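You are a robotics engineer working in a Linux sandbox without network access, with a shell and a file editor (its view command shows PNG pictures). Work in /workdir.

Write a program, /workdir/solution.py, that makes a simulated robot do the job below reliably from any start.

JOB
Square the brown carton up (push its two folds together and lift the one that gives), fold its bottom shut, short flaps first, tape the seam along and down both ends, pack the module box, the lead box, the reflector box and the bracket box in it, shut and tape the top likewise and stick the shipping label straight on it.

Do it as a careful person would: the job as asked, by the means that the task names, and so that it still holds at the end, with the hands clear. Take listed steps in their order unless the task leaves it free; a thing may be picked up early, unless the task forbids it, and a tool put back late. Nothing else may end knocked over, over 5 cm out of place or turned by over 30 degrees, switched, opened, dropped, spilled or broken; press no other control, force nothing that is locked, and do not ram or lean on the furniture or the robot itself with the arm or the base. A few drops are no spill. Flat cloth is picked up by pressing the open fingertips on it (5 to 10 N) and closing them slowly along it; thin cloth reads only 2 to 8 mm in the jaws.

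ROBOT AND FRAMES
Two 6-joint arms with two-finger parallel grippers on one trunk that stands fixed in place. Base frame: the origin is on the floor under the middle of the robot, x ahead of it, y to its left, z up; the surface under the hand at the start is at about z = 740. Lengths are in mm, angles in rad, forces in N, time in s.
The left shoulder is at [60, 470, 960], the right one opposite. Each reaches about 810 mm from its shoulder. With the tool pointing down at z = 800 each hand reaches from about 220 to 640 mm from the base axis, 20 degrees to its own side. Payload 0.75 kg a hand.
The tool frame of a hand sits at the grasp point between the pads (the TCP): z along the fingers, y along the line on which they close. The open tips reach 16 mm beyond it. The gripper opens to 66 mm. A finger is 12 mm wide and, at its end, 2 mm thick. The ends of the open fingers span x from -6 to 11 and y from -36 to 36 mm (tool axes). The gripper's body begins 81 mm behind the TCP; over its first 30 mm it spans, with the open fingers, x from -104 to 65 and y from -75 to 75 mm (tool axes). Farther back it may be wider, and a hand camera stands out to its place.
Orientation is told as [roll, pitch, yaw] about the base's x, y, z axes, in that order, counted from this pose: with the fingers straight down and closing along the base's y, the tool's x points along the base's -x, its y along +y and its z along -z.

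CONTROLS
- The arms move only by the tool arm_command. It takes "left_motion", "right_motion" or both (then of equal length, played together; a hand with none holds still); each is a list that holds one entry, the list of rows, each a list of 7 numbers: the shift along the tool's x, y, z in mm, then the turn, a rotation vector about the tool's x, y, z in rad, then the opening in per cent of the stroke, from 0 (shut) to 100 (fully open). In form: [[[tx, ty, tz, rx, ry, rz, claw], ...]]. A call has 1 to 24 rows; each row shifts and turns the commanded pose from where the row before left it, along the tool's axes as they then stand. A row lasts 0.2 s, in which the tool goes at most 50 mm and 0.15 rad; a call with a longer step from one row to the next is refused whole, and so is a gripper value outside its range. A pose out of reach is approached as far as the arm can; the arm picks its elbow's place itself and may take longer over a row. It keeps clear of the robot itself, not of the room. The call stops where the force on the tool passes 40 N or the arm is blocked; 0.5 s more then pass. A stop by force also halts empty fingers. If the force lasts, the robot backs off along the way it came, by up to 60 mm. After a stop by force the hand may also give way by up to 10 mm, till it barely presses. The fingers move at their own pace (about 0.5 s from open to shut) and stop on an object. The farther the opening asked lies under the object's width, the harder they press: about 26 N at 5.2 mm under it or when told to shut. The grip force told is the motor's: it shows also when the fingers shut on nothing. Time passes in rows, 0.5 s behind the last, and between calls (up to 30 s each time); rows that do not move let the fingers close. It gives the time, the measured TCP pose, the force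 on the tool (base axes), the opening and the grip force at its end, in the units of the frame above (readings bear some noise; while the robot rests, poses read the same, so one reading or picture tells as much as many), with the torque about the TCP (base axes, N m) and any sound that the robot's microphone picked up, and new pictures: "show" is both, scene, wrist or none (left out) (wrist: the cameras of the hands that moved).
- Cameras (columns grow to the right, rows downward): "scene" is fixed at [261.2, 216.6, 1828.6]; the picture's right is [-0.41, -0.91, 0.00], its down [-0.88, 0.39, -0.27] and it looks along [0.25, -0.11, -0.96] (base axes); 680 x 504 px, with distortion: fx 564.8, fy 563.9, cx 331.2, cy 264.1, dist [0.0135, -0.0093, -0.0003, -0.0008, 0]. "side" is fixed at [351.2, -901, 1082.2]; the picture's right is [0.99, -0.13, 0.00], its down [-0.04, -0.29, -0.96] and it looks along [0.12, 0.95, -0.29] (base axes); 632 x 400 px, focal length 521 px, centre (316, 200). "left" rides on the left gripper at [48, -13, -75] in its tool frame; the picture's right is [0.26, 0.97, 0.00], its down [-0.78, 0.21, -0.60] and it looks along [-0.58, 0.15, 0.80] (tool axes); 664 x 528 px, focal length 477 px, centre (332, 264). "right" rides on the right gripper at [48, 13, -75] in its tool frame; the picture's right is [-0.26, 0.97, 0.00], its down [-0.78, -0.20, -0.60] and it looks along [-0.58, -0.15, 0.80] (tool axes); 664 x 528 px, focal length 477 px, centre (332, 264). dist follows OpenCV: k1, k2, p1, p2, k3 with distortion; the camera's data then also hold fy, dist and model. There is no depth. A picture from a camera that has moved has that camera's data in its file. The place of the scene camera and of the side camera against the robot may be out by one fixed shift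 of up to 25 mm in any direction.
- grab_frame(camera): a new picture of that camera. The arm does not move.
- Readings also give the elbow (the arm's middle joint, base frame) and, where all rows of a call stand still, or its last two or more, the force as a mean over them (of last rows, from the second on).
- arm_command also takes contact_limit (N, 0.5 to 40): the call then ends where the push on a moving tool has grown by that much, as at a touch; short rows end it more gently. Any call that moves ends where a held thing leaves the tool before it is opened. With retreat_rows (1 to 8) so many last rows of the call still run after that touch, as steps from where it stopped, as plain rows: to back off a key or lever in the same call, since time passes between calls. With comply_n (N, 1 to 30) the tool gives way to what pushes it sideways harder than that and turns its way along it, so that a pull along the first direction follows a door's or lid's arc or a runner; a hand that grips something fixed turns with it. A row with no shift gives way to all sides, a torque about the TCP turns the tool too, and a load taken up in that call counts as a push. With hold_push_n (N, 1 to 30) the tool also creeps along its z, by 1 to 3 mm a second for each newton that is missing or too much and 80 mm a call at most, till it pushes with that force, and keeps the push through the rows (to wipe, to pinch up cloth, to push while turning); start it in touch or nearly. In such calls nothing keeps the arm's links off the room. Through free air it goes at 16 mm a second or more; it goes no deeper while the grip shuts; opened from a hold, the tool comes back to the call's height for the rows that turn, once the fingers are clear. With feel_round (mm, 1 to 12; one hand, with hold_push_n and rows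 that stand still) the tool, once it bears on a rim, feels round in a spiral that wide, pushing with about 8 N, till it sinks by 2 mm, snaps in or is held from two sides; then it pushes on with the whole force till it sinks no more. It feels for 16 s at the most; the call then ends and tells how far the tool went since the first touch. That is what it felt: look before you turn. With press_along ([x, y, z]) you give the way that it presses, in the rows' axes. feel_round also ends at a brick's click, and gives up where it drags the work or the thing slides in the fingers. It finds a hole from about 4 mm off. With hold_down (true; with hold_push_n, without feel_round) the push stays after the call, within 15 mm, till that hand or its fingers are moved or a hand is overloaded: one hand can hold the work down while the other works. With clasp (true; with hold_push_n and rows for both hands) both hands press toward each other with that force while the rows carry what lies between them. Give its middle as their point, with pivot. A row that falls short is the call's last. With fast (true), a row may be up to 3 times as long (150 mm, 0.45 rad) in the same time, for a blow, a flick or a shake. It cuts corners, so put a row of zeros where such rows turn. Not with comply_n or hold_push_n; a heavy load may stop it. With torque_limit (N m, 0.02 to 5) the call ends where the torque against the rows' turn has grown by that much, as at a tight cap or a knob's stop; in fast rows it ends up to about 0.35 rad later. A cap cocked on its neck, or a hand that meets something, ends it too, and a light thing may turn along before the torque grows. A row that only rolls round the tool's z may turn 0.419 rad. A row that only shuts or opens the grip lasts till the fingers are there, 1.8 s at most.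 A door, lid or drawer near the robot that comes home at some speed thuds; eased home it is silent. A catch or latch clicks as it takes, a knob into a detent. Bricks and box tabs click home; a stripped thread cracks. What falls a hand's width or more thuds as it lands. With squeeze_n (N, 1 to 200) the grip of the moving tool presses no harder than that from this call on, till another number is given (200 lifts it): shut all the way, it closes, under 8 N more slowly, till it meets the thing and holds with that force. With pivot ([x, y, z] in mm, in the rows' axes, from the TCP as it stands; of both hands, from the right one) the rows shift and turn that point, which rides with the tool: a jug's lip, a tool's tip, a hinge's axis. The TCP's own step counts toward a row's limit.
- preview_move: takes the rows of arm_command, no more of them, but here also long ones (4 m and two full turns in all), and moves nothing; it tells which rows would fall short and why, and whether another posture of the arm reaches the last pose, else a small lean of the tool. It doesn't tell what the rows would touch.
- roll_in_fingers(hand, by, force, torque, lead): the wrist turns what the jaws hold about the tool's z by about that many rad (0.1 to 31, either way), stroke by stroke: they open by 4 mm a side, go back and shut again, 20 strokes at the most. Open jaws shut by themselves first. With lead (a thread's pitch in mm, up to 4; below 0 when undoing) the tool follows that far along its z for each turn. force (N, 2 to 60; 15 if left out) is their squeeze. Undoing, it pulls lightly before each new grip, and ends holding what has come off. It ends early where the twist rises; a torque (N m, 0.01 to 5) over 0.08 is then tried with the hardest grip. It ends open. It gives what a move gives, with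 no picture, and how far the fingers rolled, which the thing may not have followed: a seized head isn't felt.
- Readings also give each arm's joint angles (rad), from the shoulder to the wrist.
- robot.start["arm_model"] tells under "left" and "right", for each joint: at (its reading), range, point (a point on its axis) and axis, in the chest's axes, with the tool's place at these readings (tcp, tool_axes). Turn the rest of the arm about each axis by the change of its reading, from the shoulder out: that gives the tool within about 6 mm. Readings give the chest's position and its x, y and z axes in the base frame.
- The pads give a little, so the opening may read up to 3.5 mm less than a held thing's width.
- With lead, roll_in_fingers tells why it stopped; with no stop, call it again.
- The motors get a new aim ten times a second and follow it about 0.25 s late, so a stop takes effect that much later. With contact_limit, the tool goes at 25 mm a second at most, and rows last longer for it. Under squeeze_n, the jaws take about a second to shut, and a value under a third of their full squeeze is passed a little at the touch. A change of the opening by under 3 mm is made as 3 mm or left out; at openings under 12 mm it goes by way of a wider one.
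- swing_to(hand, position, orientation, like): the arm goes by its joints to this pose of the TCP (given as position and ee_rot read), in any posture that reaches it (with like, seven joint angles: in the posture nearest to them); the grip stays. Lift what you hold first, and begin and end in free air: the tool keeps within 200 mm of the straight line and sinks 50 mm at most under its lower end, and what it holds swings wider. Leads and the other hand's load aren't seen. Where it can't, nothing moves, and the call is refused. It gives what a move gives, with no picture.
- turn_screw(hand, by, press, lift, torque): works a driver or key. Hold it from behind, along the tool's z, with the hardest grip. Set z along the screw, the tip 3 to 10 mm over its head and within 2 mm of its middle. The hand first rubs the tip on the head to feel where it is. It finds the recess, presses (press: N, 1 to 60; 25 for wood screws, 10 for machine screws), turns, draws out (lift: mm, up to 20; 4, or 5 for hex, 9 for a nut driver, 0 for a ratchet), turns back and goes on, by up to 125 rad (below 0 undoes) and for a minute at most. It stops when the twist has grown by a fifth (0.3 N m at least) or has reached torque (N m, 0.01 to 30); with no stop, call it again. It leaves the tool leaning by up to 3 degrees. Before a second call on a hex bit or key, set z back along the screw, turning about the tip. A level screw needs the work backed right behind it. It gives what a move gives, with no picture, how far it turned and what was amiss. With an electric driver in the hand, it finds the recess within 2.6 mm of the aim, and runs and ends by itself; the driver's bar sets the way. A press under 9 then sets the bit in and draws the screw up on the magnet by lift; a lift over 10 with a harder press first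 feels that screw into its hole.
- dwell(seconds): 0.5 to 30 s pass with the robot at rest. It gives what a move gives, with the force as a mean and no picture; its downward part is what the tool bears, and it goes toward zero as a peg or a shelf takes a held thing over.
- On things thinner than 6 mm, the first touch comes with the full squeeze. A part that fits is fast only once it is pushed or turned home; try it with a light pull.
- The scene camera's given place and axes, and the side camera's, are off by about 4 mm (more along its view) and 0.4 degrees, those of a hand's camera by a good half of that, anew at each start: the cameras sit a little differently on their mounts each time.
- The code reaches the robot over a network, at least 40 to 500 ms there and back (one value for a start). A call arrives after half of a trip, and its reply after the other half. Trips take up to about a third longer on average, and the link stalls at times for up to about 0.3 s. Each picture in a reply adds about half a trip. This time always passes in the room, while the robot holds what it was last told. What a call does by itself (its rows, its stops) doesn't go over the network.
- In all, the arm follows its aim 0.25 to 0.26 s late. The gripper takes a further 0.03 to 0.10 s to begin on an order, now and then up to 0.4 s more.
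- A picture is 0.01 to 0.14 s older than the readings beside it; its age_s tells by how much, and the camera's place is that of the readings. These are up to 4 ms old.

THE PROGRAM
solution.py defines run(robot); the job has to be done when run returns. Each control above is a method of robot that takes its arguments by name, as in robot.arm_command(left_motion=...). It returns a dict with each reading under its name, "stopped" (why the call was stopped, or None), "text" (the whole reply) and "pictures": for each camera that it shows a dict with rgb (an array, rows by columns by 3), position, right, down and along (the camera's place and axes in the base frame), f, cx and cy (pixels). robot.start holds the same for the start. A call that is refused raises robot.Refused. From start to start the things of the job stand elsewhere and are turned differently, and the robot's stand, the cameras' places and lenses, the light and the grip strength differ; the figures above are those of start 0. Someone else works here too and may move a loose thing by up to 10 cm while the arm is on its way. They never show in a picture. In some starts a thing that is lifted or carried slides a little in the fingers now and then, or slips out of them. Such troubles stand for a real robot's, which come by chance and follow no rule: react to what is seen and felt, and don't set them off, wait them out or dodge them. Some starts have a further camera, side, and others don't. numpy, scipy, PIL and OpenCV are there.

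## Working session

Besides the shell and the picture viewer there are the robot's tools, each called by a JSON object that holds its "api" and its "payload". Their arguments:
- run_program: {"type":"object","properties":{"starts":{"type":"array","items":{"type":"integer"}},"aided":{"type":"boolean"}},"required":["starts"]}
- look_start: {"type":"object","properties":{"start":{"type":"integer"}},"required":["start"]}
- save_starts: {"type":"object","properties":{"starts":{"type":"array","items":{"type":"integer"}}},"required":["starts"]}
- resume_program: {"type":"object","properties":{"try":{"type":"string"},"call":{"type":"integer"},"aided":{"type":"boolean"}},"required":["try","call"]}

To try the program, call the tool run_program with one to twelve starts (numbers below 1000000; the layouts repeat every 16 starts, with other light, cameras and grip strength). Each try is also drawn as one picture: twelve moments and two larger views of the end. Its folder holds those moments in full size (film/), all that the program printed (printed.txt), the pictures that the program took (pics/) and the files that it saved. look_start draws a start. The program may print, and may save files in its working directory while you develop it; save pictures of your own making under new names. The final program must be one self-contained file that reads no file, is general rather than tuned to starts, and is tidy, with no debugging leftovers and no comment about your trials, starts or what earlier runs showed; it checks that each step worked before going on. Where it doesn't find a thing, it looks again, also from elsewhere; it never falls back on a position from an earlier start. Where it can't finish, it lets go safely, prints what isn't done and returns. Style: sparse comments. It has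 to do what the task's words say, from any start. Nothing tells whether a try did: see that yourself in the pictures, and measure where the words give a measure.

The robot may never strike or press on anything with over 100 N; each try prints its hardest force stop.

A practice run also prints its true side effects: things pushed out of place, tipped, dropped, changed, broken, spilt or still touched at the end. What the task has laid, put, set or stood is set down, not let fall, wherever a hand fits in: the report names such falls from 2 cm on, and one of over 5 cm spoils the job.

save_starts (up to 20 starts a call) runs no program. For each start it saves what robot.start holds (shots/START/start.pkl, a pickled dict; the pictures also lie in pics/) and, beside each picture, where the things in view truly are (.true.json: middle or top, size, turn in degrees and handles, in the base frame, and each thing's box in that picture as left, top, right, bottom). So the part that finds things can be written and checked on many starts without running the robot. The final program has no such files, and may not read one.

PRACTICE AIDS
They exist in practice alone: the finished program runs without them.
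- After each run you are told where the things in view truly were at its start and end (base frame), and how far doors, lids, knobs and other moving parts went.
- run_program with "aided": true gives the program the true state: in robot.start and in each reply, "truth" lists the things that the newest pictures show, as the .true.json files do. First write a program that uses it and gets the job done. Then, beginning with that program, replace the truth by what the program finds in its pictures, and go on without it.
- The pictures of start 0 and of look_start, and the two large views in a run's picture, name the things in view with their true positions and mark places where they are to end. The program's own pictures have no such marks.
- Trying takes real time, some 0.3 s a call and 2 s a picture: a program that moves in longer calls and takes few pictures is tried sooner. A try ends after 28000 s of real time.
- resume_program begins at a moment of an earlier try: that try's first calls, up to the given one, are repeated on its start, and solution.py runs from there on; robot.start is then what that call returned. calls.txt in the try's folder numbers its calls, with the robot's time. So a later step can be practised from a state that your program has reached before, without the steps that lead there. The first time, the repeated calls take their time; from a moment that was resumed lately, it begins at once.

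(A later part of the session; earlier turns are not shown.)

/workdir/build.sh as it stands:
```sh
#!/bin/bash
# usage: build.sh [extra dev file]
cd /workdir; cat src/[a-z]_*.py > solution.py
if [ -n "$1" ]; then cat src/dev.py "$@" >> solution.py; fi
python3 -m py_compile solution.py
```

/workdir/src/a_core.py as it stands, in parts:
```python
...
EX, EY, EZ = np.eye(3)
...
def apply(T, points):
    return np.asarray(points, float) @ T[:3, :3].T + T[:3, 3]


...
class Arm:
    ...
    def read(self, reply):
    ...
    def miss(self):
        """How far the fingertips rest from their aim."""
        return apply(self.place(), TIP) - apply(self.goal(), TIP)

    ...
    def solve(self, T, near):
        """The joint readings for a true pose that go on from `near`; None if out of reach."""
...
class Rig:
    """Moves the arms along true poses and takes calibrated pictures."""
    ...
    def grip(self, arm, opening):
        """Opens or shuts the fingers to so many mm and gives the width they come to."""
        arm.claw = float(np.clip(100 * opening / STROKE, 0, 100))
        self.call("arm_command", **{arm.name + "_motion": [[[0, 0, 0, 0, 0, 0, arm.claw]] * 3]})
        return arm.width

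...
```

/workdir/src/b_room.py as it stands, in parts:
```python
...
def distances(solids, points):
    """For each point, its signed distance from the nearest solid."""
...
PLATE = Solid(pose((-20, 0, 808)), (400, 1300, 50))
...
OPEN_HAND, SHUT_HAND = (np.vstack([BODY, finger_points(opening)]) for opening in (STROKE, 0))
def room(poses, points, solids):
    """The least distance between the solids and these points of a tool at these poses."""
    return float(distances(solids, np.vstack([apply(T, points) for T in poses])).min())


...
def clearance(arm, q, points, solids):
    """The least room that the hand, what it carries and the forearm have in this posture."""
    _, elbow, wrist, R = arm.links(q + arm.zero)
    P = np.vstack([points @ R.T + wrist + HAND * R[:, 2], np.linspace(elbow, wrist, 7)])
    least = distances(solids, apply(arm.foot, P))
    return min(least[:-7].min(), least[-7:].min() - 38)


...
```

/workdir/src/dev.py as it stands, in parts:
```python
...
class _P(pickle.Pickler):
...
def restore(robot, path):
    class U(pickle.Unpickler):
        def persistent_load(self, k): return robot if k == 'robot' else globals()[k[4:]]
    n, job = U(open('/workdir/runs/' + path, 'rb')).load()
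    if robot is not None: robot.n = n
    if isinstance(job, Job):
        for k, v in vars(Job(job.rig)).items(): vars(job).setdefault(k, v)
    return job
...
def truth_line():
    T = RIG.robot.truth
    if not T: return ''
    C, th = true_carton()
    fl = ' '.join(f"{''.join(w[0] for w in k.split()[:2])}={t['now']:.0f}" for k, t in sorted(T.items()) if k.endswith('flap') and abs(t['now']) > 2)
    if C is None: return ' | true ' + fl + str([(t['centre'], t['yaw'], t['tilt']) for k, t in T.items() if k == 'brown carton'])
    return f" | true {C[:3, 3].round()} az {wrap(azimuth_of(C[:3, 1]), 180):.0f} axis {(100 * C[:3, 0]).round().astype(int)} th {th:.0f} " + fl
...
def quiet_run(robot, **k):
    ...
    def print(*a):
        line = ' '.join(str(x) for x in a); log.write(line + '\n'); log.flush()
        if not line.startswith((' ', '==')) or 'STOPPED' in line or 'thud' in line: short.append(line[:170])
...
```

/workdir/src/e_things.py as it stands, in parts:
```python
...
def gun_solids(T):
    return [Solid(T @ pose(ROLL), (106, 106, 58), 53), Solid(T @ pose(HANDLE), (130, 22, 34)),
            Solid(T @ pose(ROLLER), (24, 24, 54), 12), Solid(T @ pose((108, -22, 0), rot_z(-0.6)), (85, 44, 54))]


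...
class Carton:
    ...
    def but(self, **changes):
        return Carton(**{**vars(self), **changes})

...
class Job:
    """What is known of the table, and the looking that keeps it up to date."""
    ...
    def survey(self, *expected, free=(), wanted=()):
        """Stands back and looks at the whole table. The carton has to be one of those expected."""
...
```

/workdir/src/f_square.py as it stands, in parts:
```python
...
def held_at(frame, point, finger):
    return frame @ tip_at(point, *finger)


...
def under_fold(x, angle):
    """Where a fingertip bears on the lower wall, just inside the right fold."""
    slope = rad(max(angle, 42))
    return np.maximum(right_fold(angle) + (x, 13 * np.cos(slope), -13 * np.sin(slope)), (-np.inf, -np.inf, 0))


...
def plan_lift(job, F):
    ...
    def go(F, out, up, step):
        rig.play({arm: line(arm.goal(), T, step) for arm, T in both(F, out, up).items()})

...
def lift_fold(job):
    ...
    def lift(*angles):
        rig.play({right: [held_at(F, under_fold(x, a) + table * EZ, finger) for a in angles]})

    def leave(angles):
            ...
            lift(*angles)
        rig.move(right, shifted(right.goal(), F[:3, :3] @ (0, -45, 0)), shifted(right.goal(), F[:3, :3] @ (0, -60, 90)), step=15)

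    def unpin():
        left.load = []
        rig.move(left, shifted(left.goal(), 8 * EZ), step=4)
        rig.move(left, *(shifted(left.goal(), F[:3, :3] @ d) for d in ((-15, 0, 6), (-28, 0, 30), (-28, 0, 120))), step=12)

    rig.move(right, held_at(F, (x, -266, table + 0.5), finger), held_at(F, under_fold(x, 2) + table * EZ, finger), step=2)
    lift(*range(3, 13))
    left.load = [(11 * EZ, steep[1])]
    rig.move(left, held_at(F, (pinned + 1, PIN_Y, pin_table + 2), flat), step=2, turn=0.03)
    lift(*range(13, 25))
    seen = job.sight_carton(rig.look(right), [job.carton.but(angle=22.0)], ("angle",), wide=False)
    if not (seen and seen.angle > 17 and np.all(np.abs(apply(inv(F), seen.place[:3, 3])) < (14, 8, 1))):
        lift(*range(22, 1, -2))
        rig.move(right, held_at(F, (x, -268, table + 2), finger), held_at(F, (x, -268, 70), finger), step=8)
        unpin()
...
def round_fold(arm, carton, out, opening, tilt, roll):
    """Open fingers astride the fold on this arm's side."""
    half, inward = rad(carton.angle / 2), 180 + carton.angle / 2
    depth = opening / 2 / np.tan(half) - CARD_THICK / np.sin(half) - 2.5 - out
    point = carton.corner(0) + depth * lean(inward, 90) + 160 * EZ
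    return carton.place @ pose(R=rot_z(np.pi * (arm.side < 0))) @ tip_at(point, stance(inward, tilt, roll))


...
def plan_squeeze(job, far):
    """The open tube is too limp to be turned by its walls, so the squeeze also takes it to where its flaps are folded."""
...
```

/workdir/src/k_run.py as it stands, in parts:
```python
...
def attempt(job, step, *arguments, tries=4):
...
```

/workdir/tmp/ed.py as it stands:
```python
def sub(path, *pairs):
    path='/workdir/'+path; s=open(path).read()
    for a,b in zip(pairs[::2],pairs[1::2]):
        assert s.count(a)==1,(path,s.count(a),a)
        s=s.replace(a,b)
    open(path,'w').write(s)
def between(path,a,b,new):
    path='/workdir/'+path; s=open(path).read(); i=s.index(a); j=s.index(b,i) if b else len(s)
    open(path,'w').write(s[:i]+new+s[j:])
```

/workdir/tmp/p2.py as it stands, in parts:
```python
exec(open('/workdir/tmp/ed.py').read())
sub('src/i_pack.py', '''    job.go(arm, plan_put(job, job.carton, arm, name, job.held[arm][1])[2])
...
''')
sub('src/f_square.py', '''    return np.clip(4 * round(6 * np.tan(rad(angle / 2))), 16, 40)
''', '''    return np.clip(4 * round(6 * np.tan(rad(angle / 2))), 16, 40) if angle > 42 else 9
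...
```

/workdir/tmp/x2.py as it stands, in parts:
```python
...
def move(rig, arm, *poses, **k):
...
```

{"api": "run_program", "payload": {"starts": [103,87,96], "aided": true}}

```text
start 103: the program ran to its end; ended at 137 s after 106 calls; force stops 1, the hardest at 44 N; side effects: none; picture: runs/122_start103/film.png
truly, at the start (base frame, mm): module box middle [347.0, 305.0, 758.0], turned -90.0 degrees; brown carton inside top [347.0, -2.0, 818.0], turned -75.0 degrees; lead box middle [455.0, 212.0, 755.0], turned -175.0 degrees; reflector box middle [412.0, 449.0, 751.0], turned 27.0 degrees; bracket box middle [306.0, -480.0, 756.0], turned -87.0 degrees; shipping label middle [574.0, 325.0, 815.0], turned -119.0 degrees; brown carton front bottom flap middle [304.0, -13.0, 742.0], turned to 0.0 degrees (shut 90.0, open 0.0); brown carton back bottom flap middle [344.0, -158.0, 751.0], turned to 0.0 degrees (shut 90.0, open 0.0); brown carton left bottom flap middle [298.0, 21.0, 748.0], turned to 0.0 degrees (shut 90.0, open 0.0); label feeder middle [596.0, 312.0, 777.0], turned -119.0 degrees; brown carton right bottom flap middle [357.0, -191.0, 744.0], turned to -0.0 degrees (shut 90.0, open 0.0); brown carton left wall middle [380.0, 44.0, 748.0], turned to 2.0 degrees (shut 90.0, open 0.0); brown carton back wall middle [429.0, -135.0, 751.0], turned to 178.0 degrees (shut 90.0, open 0.0); brown carton right wall middle [439.0, -169.0, 744.0], turned to 2.0 degrees (shut 90.0, open 0.0); brown carton left top flap middle [462.0, 66.0, 748.0], turned to 0.0 degrees (shut 90.0, open 0.0); brown carton front top flap middle [475.0, 34.0, 742.0], turned to 0.0 degrees (shut 90.0, open 0.0)
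truly, at the end (base frame, mm): brown carton middle [484.0, 41.0, 742.0], turned -101.0 degrees; module box middle [347.0, 305.0, 758.0], turned -90.0 degrees; brown carton inside top [440.0, 50.0, 819.0], turned -101.0 degrees; lead box middle [455.0, 212.0, 755.0], turned -175.0 degrees; reflector box middle [412.0, 449.0, 751.0], turned 27.0 degrees; bracket box middle [306.0, -480.0, 756.0], turned -87.0 degrees; shipping label middle [574.0, 325.0, 815.0], turned -119.0 degrees; brown carton front bottom flap middle [397.0, 58.0, 742.0], turned to -0.0 degrees (shut 90.0, open 0.0); brown carton right bottom flap middle [364.0, -124.0, 745.0], turned to 0.4 degrees (shut 90.0, open 0.0); brown carton left bottom flap middle [407.0, 92.0, 749.0], turned to -0.8 degrees (shut 90.0, open 0.0); brown carton back bottom flap middle [367.0, -88.0, 751.0], turned to 0.0 degrees (shut 90.0, open 0.0); brown carton right wall middle [447.0, -141.0, 744.0], turned to 2.0 degrees (shut 90.0, open 0.0); brown carton back wall middle [454.0, -106.0, 751.0], turned to 178.0 degrees (shut 90.0, open 0.0); brown carton left wall middle [491.0, 75.0, 748.0], turned to 2.0 degrees (shut 90.0, open 0.0); red tape gun middle [487.0, -302.0, 769.0], turned -8.0 degrees; brown carton right top flap middle [530.0, -157.0, 744.0], turned to 0.0 degrees (shut 90.0, open 0.0)
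truly, parts that move: brown carton front bottom flap turns from 90 (shut) to 0 (open) degrees: 0 at the start, -0.1 to 0.1 on the way, -0 at the end; brown carton back bottom flap turns from 90 (shut) to 0 (open) degrees: 0 at the start, 0 to 0 on the way, 0 at the end; brown carton left bottom flap turns from 90 (shut) to 0 (open) degrees: 0 at the start, -0.8 to 0.4 on the way, -0.8 at the end; brown carton right bottom flap turns from 90 (shut) to 0 (open) degrees: -0 at the start, -0 to 0.4 on the way, 0.4 at the end; brown carton left wall turns from 90 (shut) to 0 (open) degrees: 2 at the start, 2 to 2 on the way, 2 at the end; brown carton back wall turns from 90 (shut) to 0 (open) degrees: 178 at the start, 178 to 178 on the way, 178 at the end; brown carton right wall turns from 90 (shut) to 0 (open) degrees: 2 at the start, 2 to 2 on the way, 2 at the end; brown carton left top flap turns from 90 (shut) to 0 (open) degrees: 0 at the start, 0 to 0 on the way, 0 at the end
before [-10.  -11.   21.2] [1.1 3.4 5.6]
   #102 arm_command: stopped in row 3 (right hand): the force on the tool passed its limit at 44 N (the readings are from after the stop); the commanded pose is now the m
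open flat: stopped in row 3 (right hand): the force on the tool passed its limit at 44 N (the readings are from after the stop); the commanded pose is now the measured on
GAVE UP Failed('stopped in row 3 (right hand): the force on the tool passed its limit at 44 N (the readings are from after the stop); the commanded pose is now the measur
end [106] | true [469. -33. 746.] az 79 axis [ 98 -20   0] th 2 
before [-10.  -11.   21.2] [1.1 3.4 5.6]
  under 0 [-1.9 -2.4 -3.7] miss [1.2 2.3 1.4] q [0.66, 0.43, 2.4, 2.43, 0.46, -1.24]
  under 3 [-4.  -3.6  4.5] miss [1.2 1.4 1. ] q [0.67, 0.43, 2.4, 2.44, 0.46, -1.24]
  under 6 [ -9.3 -13.5  12.9] miss [ 1.1 -2.6 -0. ] q [0.68, 0.43, 2.39, 2.44, 0.44, -1.22]
  under 9 [-5.  -6.3 11.3] miss [0. 0. 0.] q [0.68, 0.43, 2.38, 2.44, 0.42, -1.21]

start 87: the program ran to its end; ended at 140 s after 105 calls; force stops 1, the hardest at 42 N; side effects: none; picture: runs/122_start87/film.png
truly, at the start (base frame, mm): brown carton middle [390.0, 10.0, 742.0], turned -75.0 degrees; module box middle [347.0, 305.0, 758.0], turned -90.0 degrees; brown carton inside top [347.0, -2.0, 818.0], turned -75.0 degrees; lead box middle [455.0, 212.0, 755.0], turned -175.0 degrees; reflector box middle [412.0, 449.0, 751.0], turned 27.0 degrees; bracket box middle [306.0, -480.0, 756.0], turned -87.0 degrees; shipping label middle [574.0, 325.0, 815.0], turned -119.0 degrees; brown carton front bottom flap middle [304.0, -13.0, 742.0], turned to 0.0 degrees (shut 90.0, open 0.0); brown carton left bottom flap middle [298.0, 21.0, 748.0], turned to 0.0 degrees (shut 90.0, open 0.0); brown carton back bottom flap middle [344.0, -158.0, 751.0], turned to 0.0 degrees (shut 90.0, open 0.0); brown carton left wall middle [380.0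, 44.0, 748.0], turned to 2.0 degrees (shut 90.0, open 0.0); brown carton back wall middle [429.0, -135.0, 751.0], turned to 178.0 degrees (shut 90.0, open 0.0); brown carton right bottom flap middle [357.0, -191.0, 744.0], turned to -0.0 degrees (shut 90.0, open 0.0); brown carton front top flap middle [475.0, 34.0, 742.0], turned to 0.0 degrees (shut 90.0, open 0.0); brown carton left top flap middle [462.0, 66.0, 748.0], turned to 0.0 degrees (shut 90.0, open 0.0); brown carton back top flap middle [515.0, -111.0, 751.0], turned to 0.0 degrees (shut 90.0, open 0.0)
truly, at the end (base frame, mm): brown carton middle [484.0, 41.0, 742.0], turned -101.0 degrees; module box middle [347.0, 305.0, 758.0], turned -90.0 degrees; brown carton inside top [440.0, 50.0, 819.0], turned -101.0 degrees; lead box middle [455.0, 212.0, 755.0], turned -175.0 degrees; reflector box middle [412.0, 449.0, 751.0], turned 27.0 degrees; bracket box middle [306.0, -480.0, 756.0], turned -87.0 degrees; shipping label middle [574.0, 325.0, 815.0], turned -119.0 degrees; brown carton front bottom flap middle [397.0, 59.0, 742.0], turned to -0.1 degrees (shut 90.0, open 0.0); brown carton right bottom flap middle [364.0, -123.0, 745.0], turned to 0.4 degrees (shut 90.0, open 0.0); brown carton left bottom flap middle [407.0, 92.0, 749.0], turned to -0.8 degrees (shut 90.0, open 0.0); brown carton back bottom flap middle [367.0, -88.0, 751.0], turned to -0.0 degrees (shut 90.0, open 0.0); brown carton right wall middle [448.0, -140.0, 744.0], turned to 2.0 degrees (shut 90.0, open 0.0); brown carton back wall middle [455.0, -106.0, 751.0], turned to 178.0 degrees (shut 90.0, open 0.0); brown carton left wall middle [491.0, 76.0, 748.0], turned to 2.0 degrees (shut 90.0, open 0.0); red tape gun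 middle [487.0, -302.0, 769.0], turned -8.0 degrees; brown carton right top flap middle [531.0, -157.0, 744.0], turned to 0.0 degrees (shut 90.0, open 0.0)
truly, parts that move: brown carton front bottom flap turns from 90 (shut) to 0 (open) degrees: 0 at the start, -0.1 to 0 on the way, -0.1 at the end; brown carton left bottom flap turns from 90 (shut) to 0 (open) degrees: 0 at the start, -0.8 to 0.5 on the way, -0.8 at the end; brown carton back bottom flap turns from 90 (shut) to 0 (open) degrees: 0 at the start, 0 to 0 on the way, -0 at the end; brown carton left wall turns from 90 (shut) to 0 (open) degrees: 2 at the start, 2 to 2 on the way, 2 at the end; brown carton back wall turns from 90 (shut) to 0 (open) degrees: 178 at the start, 178 to 178 on the way, 178 at the end; brown carton right bottom flap turns from 90 (shut) to 0 (open) degrees: -0 at the start, -0 to 0.4 on the way, 0.4 at the end; brown carton front top flap turns from 90 (shut) to 0 (open) degrees: 0 at the start, 0 to 0 on the way, 0 at the end; brown carton left top flap turns from 90 (shut) to 0 (open) degrees: 0 at the start, 0 to 0 on the way, 0 at the end
before [-12.4 -13.3  23.2] [1.5 3.1 4.9]
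   #101 arm_command: stopped in row 2 (right hand): the force on the tool passed its limit at 42 N (the readings are from after the stop); the commanded pose is now the m
open flat: stopped in row 2 (right hand): the force on the tool passed its limit at 42 N (the readings are from after the stop); the commanded pose is now the measured on
GAVE UP Failed('stopped in row 2 (right hand): the force on the tool passed its limit at 42 N (the readings are from after the stop); the commanded pose is now the measur
end [105] | true [469. -32. 746.] az 79 axis [ 98 -20   0] th 2 
before [-12.4 -13.3  23.2] [1.5 3.1 4.9]
  under 0 [-1.2 -2.  -5.9] miss [0.6 1.5 0.3] q [0.65, 0.42, 2.4, 2.38, 0.46, -1.22]
  under 3 [-4.2 -3.4  3.1] miss [1.1 1.2 0.5] q [0.66, 0.43, 2.39, 2.42, 0.46, -1.23]
  under 6 [-13.5 -18.   20.6] miss [ 0.6 -3.9  0.1] q [0.67, 0.43, 2.38, 2.43, 0.45, -1.23]
  under 9 [-4.1 -5.   9.5] miss [0. 0. 0.] q [0.67, 0.43, 2.38, 2.43, 0.43, -1.22]

start 96: the program ran to its end; ended at 218 s after 122 calls; force stops 0; side effects: wp carton right bottom is still touched; wp carton front bottom is still touched; picture: runs/122_start96/film.png
truly, at the start (base frame, mm): brown carton middle [414.0, 85.0, 742.0], turned -65.0 degrees; module box middle [348.0, 312.0, 758.0], turned -66.0 degrees; brown carton inside top [374.0, 66.0, 818.0], turned -65.0 degrees; lead box middle [496.0, 306.0, 755.0], turned 88.0 degrees; reflector box middle [594.0, 490.0, 751.0], turned -179.0 degrees; bracket box middle [415.0, -430.0, 756.0], turned 11.0 degrees; shipping label middle [661.0, 228.0, 815.0], turned -91.0 degrees; brown carton back bottom flap middle [398.0, -89.0, 751.0], turned to 0.0 degrees (shut 90.0, open 0.0); brown carton front bottom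 flap middle [334.0, 47.0, 742.0], turned to 0.0 degrees (shut 90.0, open 0.0); brown carton right bottom flap middle [416.0, -119.0, 744.0], turned to -0.0 degrees (shut 90.0, open 0.0); brown carton back wall middle [478.0, -51.0, 751.0], turned to 178.0 degrees (shut 90.0, open 0.0); brown carton left bottom flap middle [322.0, 80.0, 748.0], turned to 0.0 degrees (shut 90.0, open 0.0); brown carton left wall middle [399.0, 116.0, 748.0], turned to 2.0 degrees (shut 90.0, open 0.0); brown carton back top flap middle [558.0, -13.0, 751.0], turned to 0.0 degrees (shut 90.0, open 0.0); brown carton front top flap middle [494.0, 123.0, 742.0], turned to 0.0 degrees (shut 90.0, open 0.0); brown carton left top flap middle [476.0, 153.0, 748.0], turned to 0.0 degrees (shut 90.0, open 0.0)
truly, at the end (base frame, mm): brown carton middle [476.0, 130.0, 742.0], turned -84.0 degrees; module box middle [384.0, 524.0, 758.0], turned 24.0 degrees; brown carton inside top [432.0, 125.0, 818.0], turned -84.0 degrees; lead box middle [496.0, 306.0, 755.0], turned 88.0 degrees; reflector box middle [594.0, 490.0, 751.0], turned -179.0 degrees; bracket box middle [415.0, -430.0, 756.0], turned 11.0 degrees; shipping label middle [661.0, 228.0, 815.0], turned -91.0 degrees; brown carton front bottom flap middle [388.0, 120.0, 742.0], turned to -0.1 degrees (shut 90.0, open 0.0); brown carton right bottom flap middle [412.0, -64.0, 746.0], turned to 0.4 degrees (shut 90.0, open 0.0); brown carton left bottom flap middle [388.0, 155.0, 750.0], turned to 0.3 degrees (shut 90.0, open 0.0); brown carton back bottom flap middle [405.0, -29.0, 754.0], turned to -0.0 degrees (shut 90.0, open 0.0); brown carton right wall middle [497.0, -54.0, 746.0], turned to 3.3 degrees (shut 90.0, open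 0.0); brown carton back wall middle [493.0, -19.0, 754.0], turned to 176.7 degrees (shut 90.0, open 0.0); brown carton left wall middle [472.0, 165.0, 750.0], turned to 3.3 degrees (shut 90.0, open 0.0); red tape gun middle [470.0, -245.0, 769.0], turned 14.0 degrees; brown carton back top flap middle [581.0, -9.0, 754.0], turned to 0.0 degrees (shut 90.0, open 0.0)
truly, parts that move: brown carton back bottom flap turns from 90 (shut) to 0 (open) degrees: 0 at the start, 0 to 0 on the way, -0 at the end; brown carton front bottom flap turns from 90 (shut) to 0 (open) degrees: 0 at the start, -0.1 to 0 on the way, -0.1 at the end; brown carton right bottom flap turns from 90 (shut) to 0 (open) degrees: -0 at the start, -0 to 0.4 on the way, 0.4 at the end; brown carton back wall turns from 90 (shut) to 0 (open) degrees: 178 at the start, 176.7 to 178 on the way, 176.7 at the end; brown carton left bottom flap turns from 90 (shut) to 0 (open) degrees: 0 at the start, 0 to 0.3 on the way, 0.3 at the end; brown carton left wall turns from 90 (shut) to 0 (open) degrees: 2 at the start, 2 to 3.3 on the way, 3.3 at the end; brown carton back top flap turns from 90 (shut) to 0 (open) degrees: 0 at the start, 0 to 0 on the way, 0 at the end; brown carton front top flap turns from 90 (shut) to 0 (open) degrees: 0 at the start, 0 to 0 on the way, 0 at the end
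before [-5.6 -5.8 13.5] [2.7 0.6 3.4]
  under 0 [-0.9 -0.1 -4.2] miss [ 1.6 -0.3  0.2] q [0.52, 0.64, 1.86, 1.27, 0.67, -0.63]
  under 3 [-5.9 -4.4  2.8] miss [1.3 0.5 0.8] q [0.54, 0.64, 1.85, 1.26, 0.67, -0.6]
  under 6 [-5.8 -7.1  5. ] miss [ 1.5 -1.7  0.3] q [0.55, 0.65, 1.84, 1.27, 0.67, -0.6]
  under 9 [-4.9 -7.7  3.8] miss [ 2.8 -2.4  0.5] q [0.55, 0.65, 1.83, 1.27, 0.66, -0.59]
```

```bash
cd /workdir
sed -n '/^def block/,/^OPEN_HAND/p' src/b_room.py; python3 - <<'EOF'
exec(open('/workdir/tmp/lib.py').read())
for run in ('122_start103/ck_failed','122_start87/ck_failed','118_start87/ck_02_open_flat','120_start103/ck_failed'):
    job=restore(None,run+'.pkl'); F=job.carton.place
    if 'ck_02' in run: print(open('/workdir/runs/118_start87/log.txt').read().split('== ck_02')[0][-620:]); continue
    c,(x,finger),q=plan_lift(job,F)
    for y in (-268,-250):
        T=held_at(F,(x,y,0),finger); d=distances(gun_solids(job.places['tape gun']),apply(T,OPEN_HAND))
        print(run,round(c,2),x,y,'gun room',d.min().round(1),OPEN_HAND[d.argmin()], 'plate', round(room([T],OPEN_HAND,[PLATE])), 'arm',clearance(job.rig.right,job.rig.right.solve(T,q),OPEN_HAND[:1],[PLATE]).round())
EOF
```

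```text
def block(xs, ys, zs, spacing=22):
    axes = [np.linspace(a, b, 2 + int(abs(b - a) / spacing)) for a, b in (xs, ys, zs)]
    return np.stack(np.meshgrid(*axes), -1).reshape(-1, 3)


BODY = np.vstack([block((-21, 21), (-76, 76), (-98, -75)), block((24, 64), (-24, 24), (-92, -73)),
                  block((-108, -40), (-22, 22), (-136, -99)), block((-38, 30), (-25, 25), (-215, -110), 35)])
PLATE = Solid(pose((-20, 0, 808)), (400, 1300, 50))
TOP = Solid(pose((600, 0, TABLE - 50)), (1000, 3000, 100))


def finger_points(opening, spared=0.0):
    """Points on both fingers, leaving out the last `spared` mm."""
    points = []
    for back in np.linspace(spared, 66, 6):
        t = back / 66
        for x in (-3 - 23 * t, 3, 9 + 18 * t):
            for y in (opening / 2 + 8 * t, opening / 2 + 2.5 + 27 * t):
                points += [(x, y, 16 - back), (x, -y, 16 - back)]
    return np.array(points)


OPEN_HAND, SHUT_HAND = (np.vstack([BODY, finger_points(opening)]) for opening in (STROKE, 0))
122_start103/ck_failed 0.28 -105 -268 gun room 16.1 [-26.  -62.5 -50. ] plate 61 arm 92.0
122_start103/ck_failed 0.28 -105 -250 gun room 24.6 [-21. -76. -75.] plate 64 arm 95.0
122_start87/ck_failed 0.28 -105 -268 gun room 13.9 [-26.  -62.5 -50. ] plate 63 arm 95.0
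122_start87/ck_failed 0.28 -105 -250 gun room 22.3 [-21. -76. -75.] plate 67 arm 97.0
9.3 -29.5] module box [348.9 301.   89.5] lead box [455.3 206.9   4.9] reflector box [413.5 443.2  27.1] bracket box [ 305.8 -482.7  -84.9]
== ck_01_take_stock: call 57 t 71 cpu 5
  survey [58] [389.   5.] az 15 lying th 1 short 0 long 0 | true [([390.0, 10.0, 742.0], -75.0, 0)]
  survey [59] [389.   6.] az 15 lying th 2 short 0 long 0 | true [([390.0, 10.0, 742.0], -75.0, 0)]
  glance [67] | true [409. -62. 746.] az -75 axis [96 26  0] th 2 
  glance [88] | true [466. -32. 746.] az 79 axis [ 98 -19   0] th 2 
  survey [117] [481.  36.] az -12 lying th 45 short 0 long 0 | true [([481.0, 42.0, 742.0], -101.0, 0)]

120_start103/ck_failed 0.28 -105 -268 gun room 15.5 [-26.  -62.5 -50. ] plate 63 arm 94.0
120_start103/ck_failed 0.28 -105 -250 gun room 22.9 [-21. -76. -75.] plate 66 arm 96.0
```

```bash
cd /workdir && cat > tmp/p3.py <<'EOF'
exec(open('/workdir/tmp/ed.py').read())
sub('src/f_square.py', '''        rig.play({right: [held_at(F, under_fold(x, a) + table * EZ, finger) for a in angles]})
''', '''        rig.play({right: [held_at(F, under_fold(x, a) + (0, np.interp(a, (12, 40), (-short, 0)), table), finger) for a in angles]})
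''', '''    rig.move(right, held_at(F, (x, -266, table + 0.5), finger), held_at(F, under_fold(x, 2) + table * EZ, finger), step=2)
''', '''    rig.move(right, held_at(F, (x, -266, table + 0.5), finger), held_at(F, (x, -259, table), finger), step=2)
    sliding = right.force
    for short in (6, 4, 2, 0):
        lift(2)
        if np.linalg.norm(right.force - sliding) > 10:
            break
''')
EOF
python3 tmp/p3.py && cat > tmp/x3.py <<'EOF'
_play = Rig.play
def play(rig, paths, openings=None, loads=None, **options):
    names = [f.name for f in traceback.extract_stack()]
    try: _play(rig, paths, openings, loads, **options)
    finally:
        if names[-2] == 'lift': print('   lift', rig.right.force, rig.right.miss())
Rig.play = play
def flatten(job):
    rig, carton = job.rig, job.carton
    _, goal, plans = plan_squeeze(job, 126.5); arm = rig.right; _, hold, posture = plans[arm]
    job.go(arm, posture, 66)
    rig.move(arm, round_fold(arm, carton, 0, 60, *hold), step=8)
    rig.grip(arm, 0); rig.grip(arm, 0); rig.grip(arm, 66)
    rig.move(arm, round_fold(arm, carton, 30, 16, *hold), step=8)
    job.survey(carton, carton.but(angle=35.0), free=('angle',))
_squeeze = squeeze
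def squeeze(job, far):
    print('SQUEEZE from', round(job.carton.angle), far); _squeeze(job, far)
_sc = Job.sight_carton
def sight_carton(job, *a, **k):
    seen = _sc(job, *a, **k)
    if traceback.extract_stack()[-2].name == 'squeeze': print('saw', seen and round(seen.angle), 'of', round(job.carton.angle), truth_line()[-8:])
    return seen
Job.sight_carton = sight_carton
def run(robot):
    flat = any(t['name'] == 'module box' and abs(t['centre'][0] - 347) > 3 for t in robot.start['truth'])
    def then(job):
        if flat: flatten(job)
        attempt(job, make_square, tries=1); print('END', round(job.carton.angle))
    quiet_run(robot, tries=1, until=3, then=then)
EOF
./build.sh tmp/x3.py
```

```text
(no output)
```

{"api": "run_program", "payload": {"starts": [103,87,99,104], "aided": true}}

```text
start 103: the program ran to its end; ended at 135 s after 106 calls; force stops 1, the hardest at 46 N; side effects: none; picture: runs/123_start103/film.png
truly, at the start (base frame, mm): module box middle [347.0, 305.0, 758.0], turned -90.0 degrees; brown carton inside top [347.0, -2.0, 818.0], turned -75.0 degrees; lead box middle [455.0, 212.0, 755.0], turned -175.0 degrees; reflector box middle [412.0, 449.0, 751.0], turned 27.0 degrees; bracket box middle [306.0, -480.0, 756.0], turned -87.0 degrees; shipping label middle [574.0, 325.0, 815.0], turned -119.0 degrees; brown carton front bottom flap middle [304.0, -13.0, 742.0], turned to 0.0 degrees (shut 90.0, open 0.0); brown carton back bottom flap middle [344.0, -158.0, 751.0], turned to 0.0 degrees (shut 90.0, open 0.0); brown carton left bottom flap middle [298.0, 21.0, 748.0], turned to 0.0 degrees (shut 90.0, open 0.0); label feeder middle [596.0, 312.0, 777.0], turned -119.0 degrees; brown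 carton right bottom flap middle [357.0, -191.0, 744.0], turned to -0.0 degrees (shut 90.0, open 0.0); brown carton left wall middle [380.0, 44.0, 748.0], turned to 2.0 degrees (shut 90.0, open 0.0); brown carton back wall middle [429.0, -135.0, 751.0], turned to 178.0 degrees (shut 90.0, open 0.0); brown carton right wall middle [439.0, -169.0, 744.0], turned to 2.0 degrees (shut 90.0, open 0.0); brown carton left top flap middle [462.0, 66.0, 748.0], turned to 0.0 degrees (shut 90.0, open 0.0); brown carton front top flap middle [475.0, 34.0, 742.0], turned to 0.0 degrees (shut 90.0, open 0.0)
truly, at the end (base frame, mm): brown carton middle [483.0, 41.0, 742.0], turned -101.0 degrees; module box middle [347.0, 305.0, 758.0], turned -90.0 degrees; brown carton inside top [439.0, 49.0, 819.0], turned -101.0 degrees; lead box middle [455.0, 212.0, 755.0], turned -175.0 degrees; reflector box middle [412.0, 449.0, 751.0], turned 27.0 degrees; bracket box middle [306.0, -480.0, 756.0], turned -87.0 degrees; shipping label middle [574.0, 325.0, 815.0], turned -119.0 degrees; brown carton front bottom flap middle [395.0, 58.0, 742.0], turned to -0.1 degrees (shut 90.0, open 0.0); brown carton left bottom flap middle [406.0, 92.0, 749.0], turned to -1.1 degrees (shut 90.0, open 0.0); brown carton right bottom flap middle [363.0, -124.0, 744.0], turned to 0.0 degrees (shut 90.0, open 0.0); brown carton back bottom flap middle [366.0, -89.0, 751.0], turned to 0.0 degrees (shut 90.0, open 0.0); brown carton right wall middle [446.0, -141.0, 744.0], turned to 2.0 degrees (shut 90.0, open 0.0); brown carton back wall middle [453.0, -106.0, 751.0], turned to 178.0 degrees (shut 90.0, open 0.0); brown carton left wall middle [489.0, 75.0, 748.0], turned to 2.0 degrees (shut 90.0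, open 0.0); red tape gun middle [487.0, -302.0, 769.0], turned -8.0 degrees; brown carton right top flap middle [530.0, -157.0, 744.0], turned to 0.1 degrees (shut 90.0, open 0.0)
truly, parts that move: brown carton front bottom flap turns from 90 (shut) to 0 (open) degrees: 0 at the start, -0.1 to 0.1 on the way, -0.1 at the end; brown carton back bottom flap turns from 90 (shut) to 0 (open) degrees: 0 at the start, 0 to 0 on the way, 0 at the end; brown carton left bottom flap turns from 90 (shut) to 0 (open) degrees: 0 at the start, -1.1 to 0.4 on the way, -1.1 at the end; brown carton right bottom flap turns from 90 (shut) to 0 (open) degrees: -0 at the start, -0 to -0 on the way, 0 at the end; brown carton left wall turns from 90 (shut) to 0 (open) degrees: 2 at the start, 2 to 2 on the way, 2 at the end; brown carton back wall turns from 90 (shut) to 0 (open) degrees: 178 at the start, 178 to 178 on the way, 178 at the end; brown carton right wall turns from 90 (shut) to 0 (open) degrees: 2 at the start, 2 to 2 on the way, 2 at the end; brown carton left top flap turns from 90 (shut) to 0 (open) degrees: 0 at the start, 0 to 0 on the way, 0 at the end
   #102 arm_command: stopped in row 1 (right hand): the force on the tool passed its limit at 46 N (the readings are from after the stop); the commanded pose is now the m
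open flat: stopped in row 1 (right hand): the force on the tool passed its limit at 46 N (the readings are from after the stop); the commanded pose is now the measured on
GAVE UP Failed('stopped in row 1 (right hand): the force on the tool passed its limit at 46 N (the readings are from after the stop); the commanded pose is now the measur
end [106] | true [468. -33. 746.] az 79 axis [ 98 -20   0] th 2

start 87: the program ran to its end; ended at 312 s after 202 calls; force stops 0; side effects: wp carton front bottom is still touched; picture: runs/123_start87/film.png
truly, at the start (base frame, mm): brown carton middle [390.0, 10.0, 742.0], turned -75.0 degrees; module box middle [347.0, 305.0, 758.0], turned -90.0 degrees; brown carton inside top [347.0, -2.0, 818.0], turned -75.0 degrees; lead box middle [455.0, 212.0, 755.0], turned -175.0 degrees; reflector box middle [412.0, 449.0, 751.0], turned 27.0 degrees; bracket box middle [306.0, -480.0, 756.0], turned -87.0 degrees; shipping label middle [574.0, 325.0, 815.0], turned -119.0 degrees; brown carton front bottom flap middle [304.0, -13.0, 742.0], turned to 0.0 degrees (shut 90.0, open 0.0); brown carton left bottom flap middle [298.0, 21.0, 748.0], turned to 0.0 degrees (shut 90.0, open 0.0); brown carton back bottom flap middle [344.0, -158.0, 751.0], turned to 0.0 degrees (shut 90.0, open 0.0); brown carton left wall middle [380.0, 44.0, 748.0], turned to 2.0 degrees (shut 90.0, open 0.0); brown carton back wall middle [429.0, -135.0, 751.0], turned to 178.0 degrees (shut 90.0, open 0.0); brown carton right bottom flap middle [357.0, -191.0, 744.0], turned to -0.0 degrees (shut 90.0, open 0.0); brown carton front top flap middle [475.0, 34.0, 742.0], turned to 0.0 degrees (shut 90.0, open 0.0); brown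 carton left top flap middle [462.0, 66.0, 748.0], turned to 0.0 degrees (shut 90.0, open 0.0); brown carton back top flap middle [515.0, -111.0, 751.0], turned to 0.0 degrees (shut 90.0, open 0.0)
truly, at the end (base frame, mm): brown carton middle [263.0, -71.0, 798.0], turned -73.0 degrees; module box middle [347.0, 305.0, 758.0], turned -90.0 degrees; brown carton inside top [253.0, -86.0, 885.0], turned -73.0 degrees; lead box middle [455.0, 212.0, 755.0], turned -175.0 degrees; reflector box middle [412.0, 449.0, 751.0], turned 27.0 degrees; bracket box middle [306.0, -480.0, 756.0], turned -87.0 degrees; shipping label middle [574.0, 325.0, 815.0], turned -119.0 degrees
truly, parts that move: brown carton front bottom flap turns from 90 (shut) to 0 (open) degrees: 0 at the start, -0.5 to 2.2 on the way, 1.5 at the end; brown carton left bottom flap turns from 90 (shut) to 0 (open) degrees: 0 at the start, -1.4 to 0.4 on the way, -1 at the end; brown carton back bottom flap turns from 90 (shut) to 0 (open) degrees: 0 at the start, -8.2 to 1.8 on the way, 1.2 at the end; brown carton left wall turns from 90 (shut) to 0 (open) degrees: 2 at the start, 2 to 78 on the way, 25.7 at the end; brown carton back wall turns from 90 (shut) to 0 (open) degrees: 178 at the start, 102 to 178 on the way, 154.3 at the end; brown carton right bottom flap turns from 90 (shut) to 0 (open) degrees: -0 at the start, -1.4 to 7.1 on the way, -0.9 at the end; brown carton front top flap turns from 90 (shut) to 0 (open) degrees: 0 at the start, 0 to 1.5 on the way, 1.5 at the end; brown carton left top flap turns from 90 (shut) to 0 (open) degrees: 0 at the start, -1 to 0 on the way, -0.9 at the end
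SQUEEZE from 50 126.5
saw 45 of 72 ] th 46 
SQUEEZE from 42 126.5
   #165 arm_command: stopped in row 13 (right hand): the held thing left the tool; the commanded pose is now the measured one | STOPPED stopped in row 13 (right hand): th
saw None of 90 ] th 16 
   #175 arm_command: stopped in row 6 (right hand): the held thing left the tool; the commanded pose is now the measured one | STOPPED stopped in row 6 (right hand): the 
make square: the carton is not as it should be
GAVE UP Failed('the carton is not as it should be') ['attempt:3068', 'make_square:1971', 'survey:3190', 'survey:1418', 'check:23']
end [202] | true [([263.0, -71.0, 798.0], -73.0, 22)]

start 99: the program ran to its end; ended at 200 s after 144 calls; force stops 0; side effects: none; picture: runs/123_start99/film.png
truly, at the start (base frame, mm): brown carton middle [389.0, 115.0, 742.0], turned -110.0 degrees; module box middle [260.0, 458.0, 758.0], turned 68.0 degrees; brown carton inside top [347.0, 130.0, 818.0], turned -110.0 degrees; lead box middle [380.0, 381.0, 755.0], turned -32.0 degrees; reflector box middle [375.0, 489.0, 751.0], turned -90.0 degrees; bracket box middle [369.0, -328.0, 756.0], turned 10.0 degrees; shipping label middle [555.0, 377.0, 815.0], turned -107.0 degrees; brown carton back bottom flap middle [255.0, 4.0, 751.0], turned to 0.0 degrees (shut 90.0, open 0.0); brown carton back wall middle [339.0, -26.0, 751.0], turned to 178.0 degrees (shut 90.0, open 0.0); brown carton back top flap middle [423.0, -56.0, 751.0], turned to 0.0 degrees (shut 90.0, open 0.0); brown carton front bottom flap middle [306.0, 145.0, 742.0], turned to 0.0 degrees (shut 90.0, open 0.0); brown carton left bottom flap middle [321.0, 177.0, 748.0], turned to 0.0 degrees (shut 90.0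, open 0.0); brown carton left wall middle [401.0, 148.0, 748.0], turned to 2.0 degrees (shut 90.0, open 0.0); brown carton front top flap middle [473.0, 85.0, 742.0], turned to 0.0 degrees (shut 90.0, open 0.0); brown carton left top flap middle [481.0, 120.0, 748.0], turned to 0.0 degrees (shut 90.0, open 0.0); red tape gun middle [491.0, -173.0, 769.0], turned 4.0 degrees
truly, at the end (base frame, mm): brown carton middle [355.0, 181.0, 866.0], turned -91.0 degrees; module box middle [260.0, 458.0, 758.0], turned 68.0 degrees; brown carton inside top [432.0, 180.0, 911.0], turned -91.0 degrees; lead box middle [380.0, 381.0, 755.0], turned -32.0 degrees; reflector box middle [375.0, 489.0, 751.0], turned -90.0 degrees; bracket box middle [369.0, -328.0, 756.0], turned 10.0 degrees; shipping label middle [555.0, 377.0, 815.0], turned -107.0 degrees; brown carton right wall middle [413.0, 24.0, 866.0], turned to 54.0 degrees (shut 90.0, open 0.0); brown carton right bottom flap middle [413.0, 25.0, 951.0], turned to 1.3 degrees (shut 90.0, open 0.0); brown carton back wall middle [478.0, 90.0, 866.0], turned to 126.0 degrees (shut 90.0, open 0.0); brown carton back bottom flap middle [478.0, 90.0, 955.0], turned to -0.4 degrees (shut 90.0, open 0.0); brown carton right top flap middle [412.0, 24.0, 782.0], turned to -0.0 degrees (shut 90.0, open 0.0); red tape gun middle [491.0, -173.0, 769.0], turned 4.0 degrees; brown carton back top flap middle [478.0, 90.0, 778.0], turned to 0.0 degrees (shut 90.0, open 0.0); brown carton front bottom flap middle [355.0, 181.0, 955.0], turned to -0.1 degrees (shut 90.0, open 0.0); leaflet middle [764.0, 50.0, 873.0], turned -90.0 degrees
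truly, parts that move: brown carton back bottom flap turns from 90 (shut) to 0 (open) degrees: 0 at the start, -7.6 to 0 on the way, -0.4 at the end; brown carton back wall turns from 90 (shut) to 0 (open) degrees: 178 at the start, 101.7 to 178 on the way, 126 at the end; brown carton back top flap turns from 90 (shut) to 0 (open) degrees: 0 at the start, 0 to 0 on the way, 0 at the end; brown carton front bottom flap turns from 90 (shut) to 0 (open) degrees: 0 at the start, -0.2 to 0.1 on the way, -0.1 at the end; brown carton left bottom flap turns from 90 (shut) to 0 (open) degrees: 0 at the start, 0 to 0.6 on the way, 0.6 at the end; brown carton left wall turns from 90 (shut) to 0 (open) degrees: 2 at the start, 2 to 78.3 on the way, 54 at the end; brown carton front top flap turns from 90 (shut) to 0 (open) degrees: 0 at the start, 0 to 1.4 on the way, 1.4 at the end; brown carton left top flap turns from 90 (shut) to 0 (open) degrees: 0 at the start, 0 to 1.3 on the way, 0.8 at the end
GAVE UP Failed('the right hand cannot reach [486. -40. 904.]') ['flatten:3242', 'move:344', 'play:3234', 'play:315']
end [144] | true [416. 135. 866.] az 89 axis [   0    0 -100] th 54

start 104: the program ran to its end; ended at 141 s after 105 calls; force stops 1, the hardest at 48 N; side effects: none; picture: runs/123_start104/film.png
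truly, at the start (base frame, mm): brown carton middle [475.0, -45.0, 742.0], turned -90.0 degrees; module box middle [356.0, 291.0, 758.0], turned 65.0 degrees; brown carton inside top [430.0, -45.0, 818.0], turned -90.0 degrees; lead box middle [506.0, 115.0, 755.0], turned 91.0 degrees; reflector box middle [483.0, 235.0, 751.0], turned -49.0 degrees; bracket box middle [482.0, -531.0, 756.0], turned 168.0 degrees; shipping label middle [605.0, 170.0, 815.0], turned -90.0 degrees; brown carton left bottom flap middle [390.0, -10.0, 748.0], turned to 0.0 degrees (shut 90.0, open 0.0); brown carton back bottom flap middle [386.0, -195.0, 751.0], turned to 0.0 degrees (shut 90.0, open 0.0); brown carton left wall middle [475.0, -10.0, 748.0], turned to 2.0 degrees (shut 90.0, open 0.0); brown carton right bottom flap middle [390.0, -230.0, 744.0], turned to -0.0 degrees (shut 90.0, open 0.0); brown carton back wall middle [475.0, -195.0, 751.0], turned to 178.0 degrees (shut 90.0, open 0.0); brown carton front bottom flap middle [386.0, -45.0, 742.0], turned to 0.0 degrees (shut 90.0, open 0.0); brown carton right wall middle [475.0, -230.0, 744.0], turned to 2.0 degrees (shut 90.0, open 0.0); label feeder middle [631.0, 170.0, 777.0], turned -90.0 degrees; brown carton left top flap middle [560.0, -10.0, 748.0], turned to 0.0 degrees (shut 90.0, open 0.0)
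truly, at the end (base frame, mm): module box middle [356.0, 291.0, 758.0], turned 65.0 degrees; brown carton inside top [429.0, -63.0, 819.0], turned -90.0 degrees; lead box middle [506.0, 115.0, 755.0], turned 91.0 degrees; reflector box middle [483.0, 235.0, 751.0], turned -49.0 degrees; bracket box middle [482.0, -531.0, 756.0], turned 168.0 degrees; shipping label middle [605.0, 170.0, 815.0], turned -90.0 degrees; brown carton right bottom flap middle [390.0, -248.0, 745.0], turned to 0.4 degrees (shut 90.0, open 0.0); brown carton front bottom flap middle [385.0, -63.0, 742.0], turned to -0.1 degrees (shut 90.0, open 0.0); brown carton left bottom flap middle [388.0, -28.0, 749.0], turned to -1.1 degrees (shut 90.0, open 0.0); brown carton back bottom flap middle [386.0, -213.0, 751.0], turned to 0.0 degrees (shut 90.0, open 0.0); brown carton right wall middle [475.0, -248.0, 744.0], turned to 2.0 degrees (shut 90.0, open 0.0); brown carton back wall middle [475.0, -212.0, 751.0], turned to 178.0 degrees (shut 90.0, open 0.0); red tape gun middle [504.0, -409.0, 769.0], turned 0.0 degrees; brown carton left wall middle [473.0, -27.0, 748.0], turned to 2.0 degrees (shut 90.0, open 0.0); brown carton right top flap middle [560.0, -247.0, 744.0], turned to 0.2 degrees (shut 90.0, open 0.0); brown carton back top flap middle [563.0, -212.0, 751.0], turned to 0.0 degrees (shut 90.0, open 0.0)
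truly, parts that move: brown carton left bottom flap turns from 90 (shut) to 0 (open) degrees: 0 at the start, -1.1 to 0.4 on the way, -1.1 at the end; brown carton back bottom flap turns from 90 (shut) to 0 (open) degrees: 0 at the start, 0 to 0 on the way, 0 at the end; brown carton left wall turns from 90 (shut) to 0 (open) degrees: 2 at the start, 2 to 2 on the way, 2 at the end; brown carton right bottom flap turns from 90 (shut) to 0 (open) degrees: -0 at the start, -0 to 0.4 on the way, 0.4 at the end; brown carton back wall turns from 90 (shut) to 0 (open) degrees: 178 at the start, 178 to 178 on the way, 178 at the end; brown carton front bottom flap turns from 90 (shut) to 0 (open) degrees: 0 at the start, -0.1 to 0 on the way, -0.1 at the end; brown carton right wall turns from 90 (shut) to 0 (open) degrees: 2 at the start, 2 to 2 on the way, 2 at the end; brown carton left top flap turns from 90 (shut) to 0 (open) degrees: 0 at the start, 0 to 0 on the way, 0 at the end
   #101 arm_command: stopped in row 1 (right hand): the force on the tool passed its limit at 48 N (the readings are from after the stop); the commanded pose is now the m
open flat: stopped in row 1 (right hand): the force on the tool passed its limit at 48 N (the readings are from after the stop); the commanded pose is now the measured on
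GAVE UP Failed('stopped in row 1 (right hand): the force on the tool passed its limit at 48 N (the readings are from after the stop); the commanded pose is now the measur
end [105] | true [ 474. -137.  746.] az -90 axis [100   1   0] th 2
```

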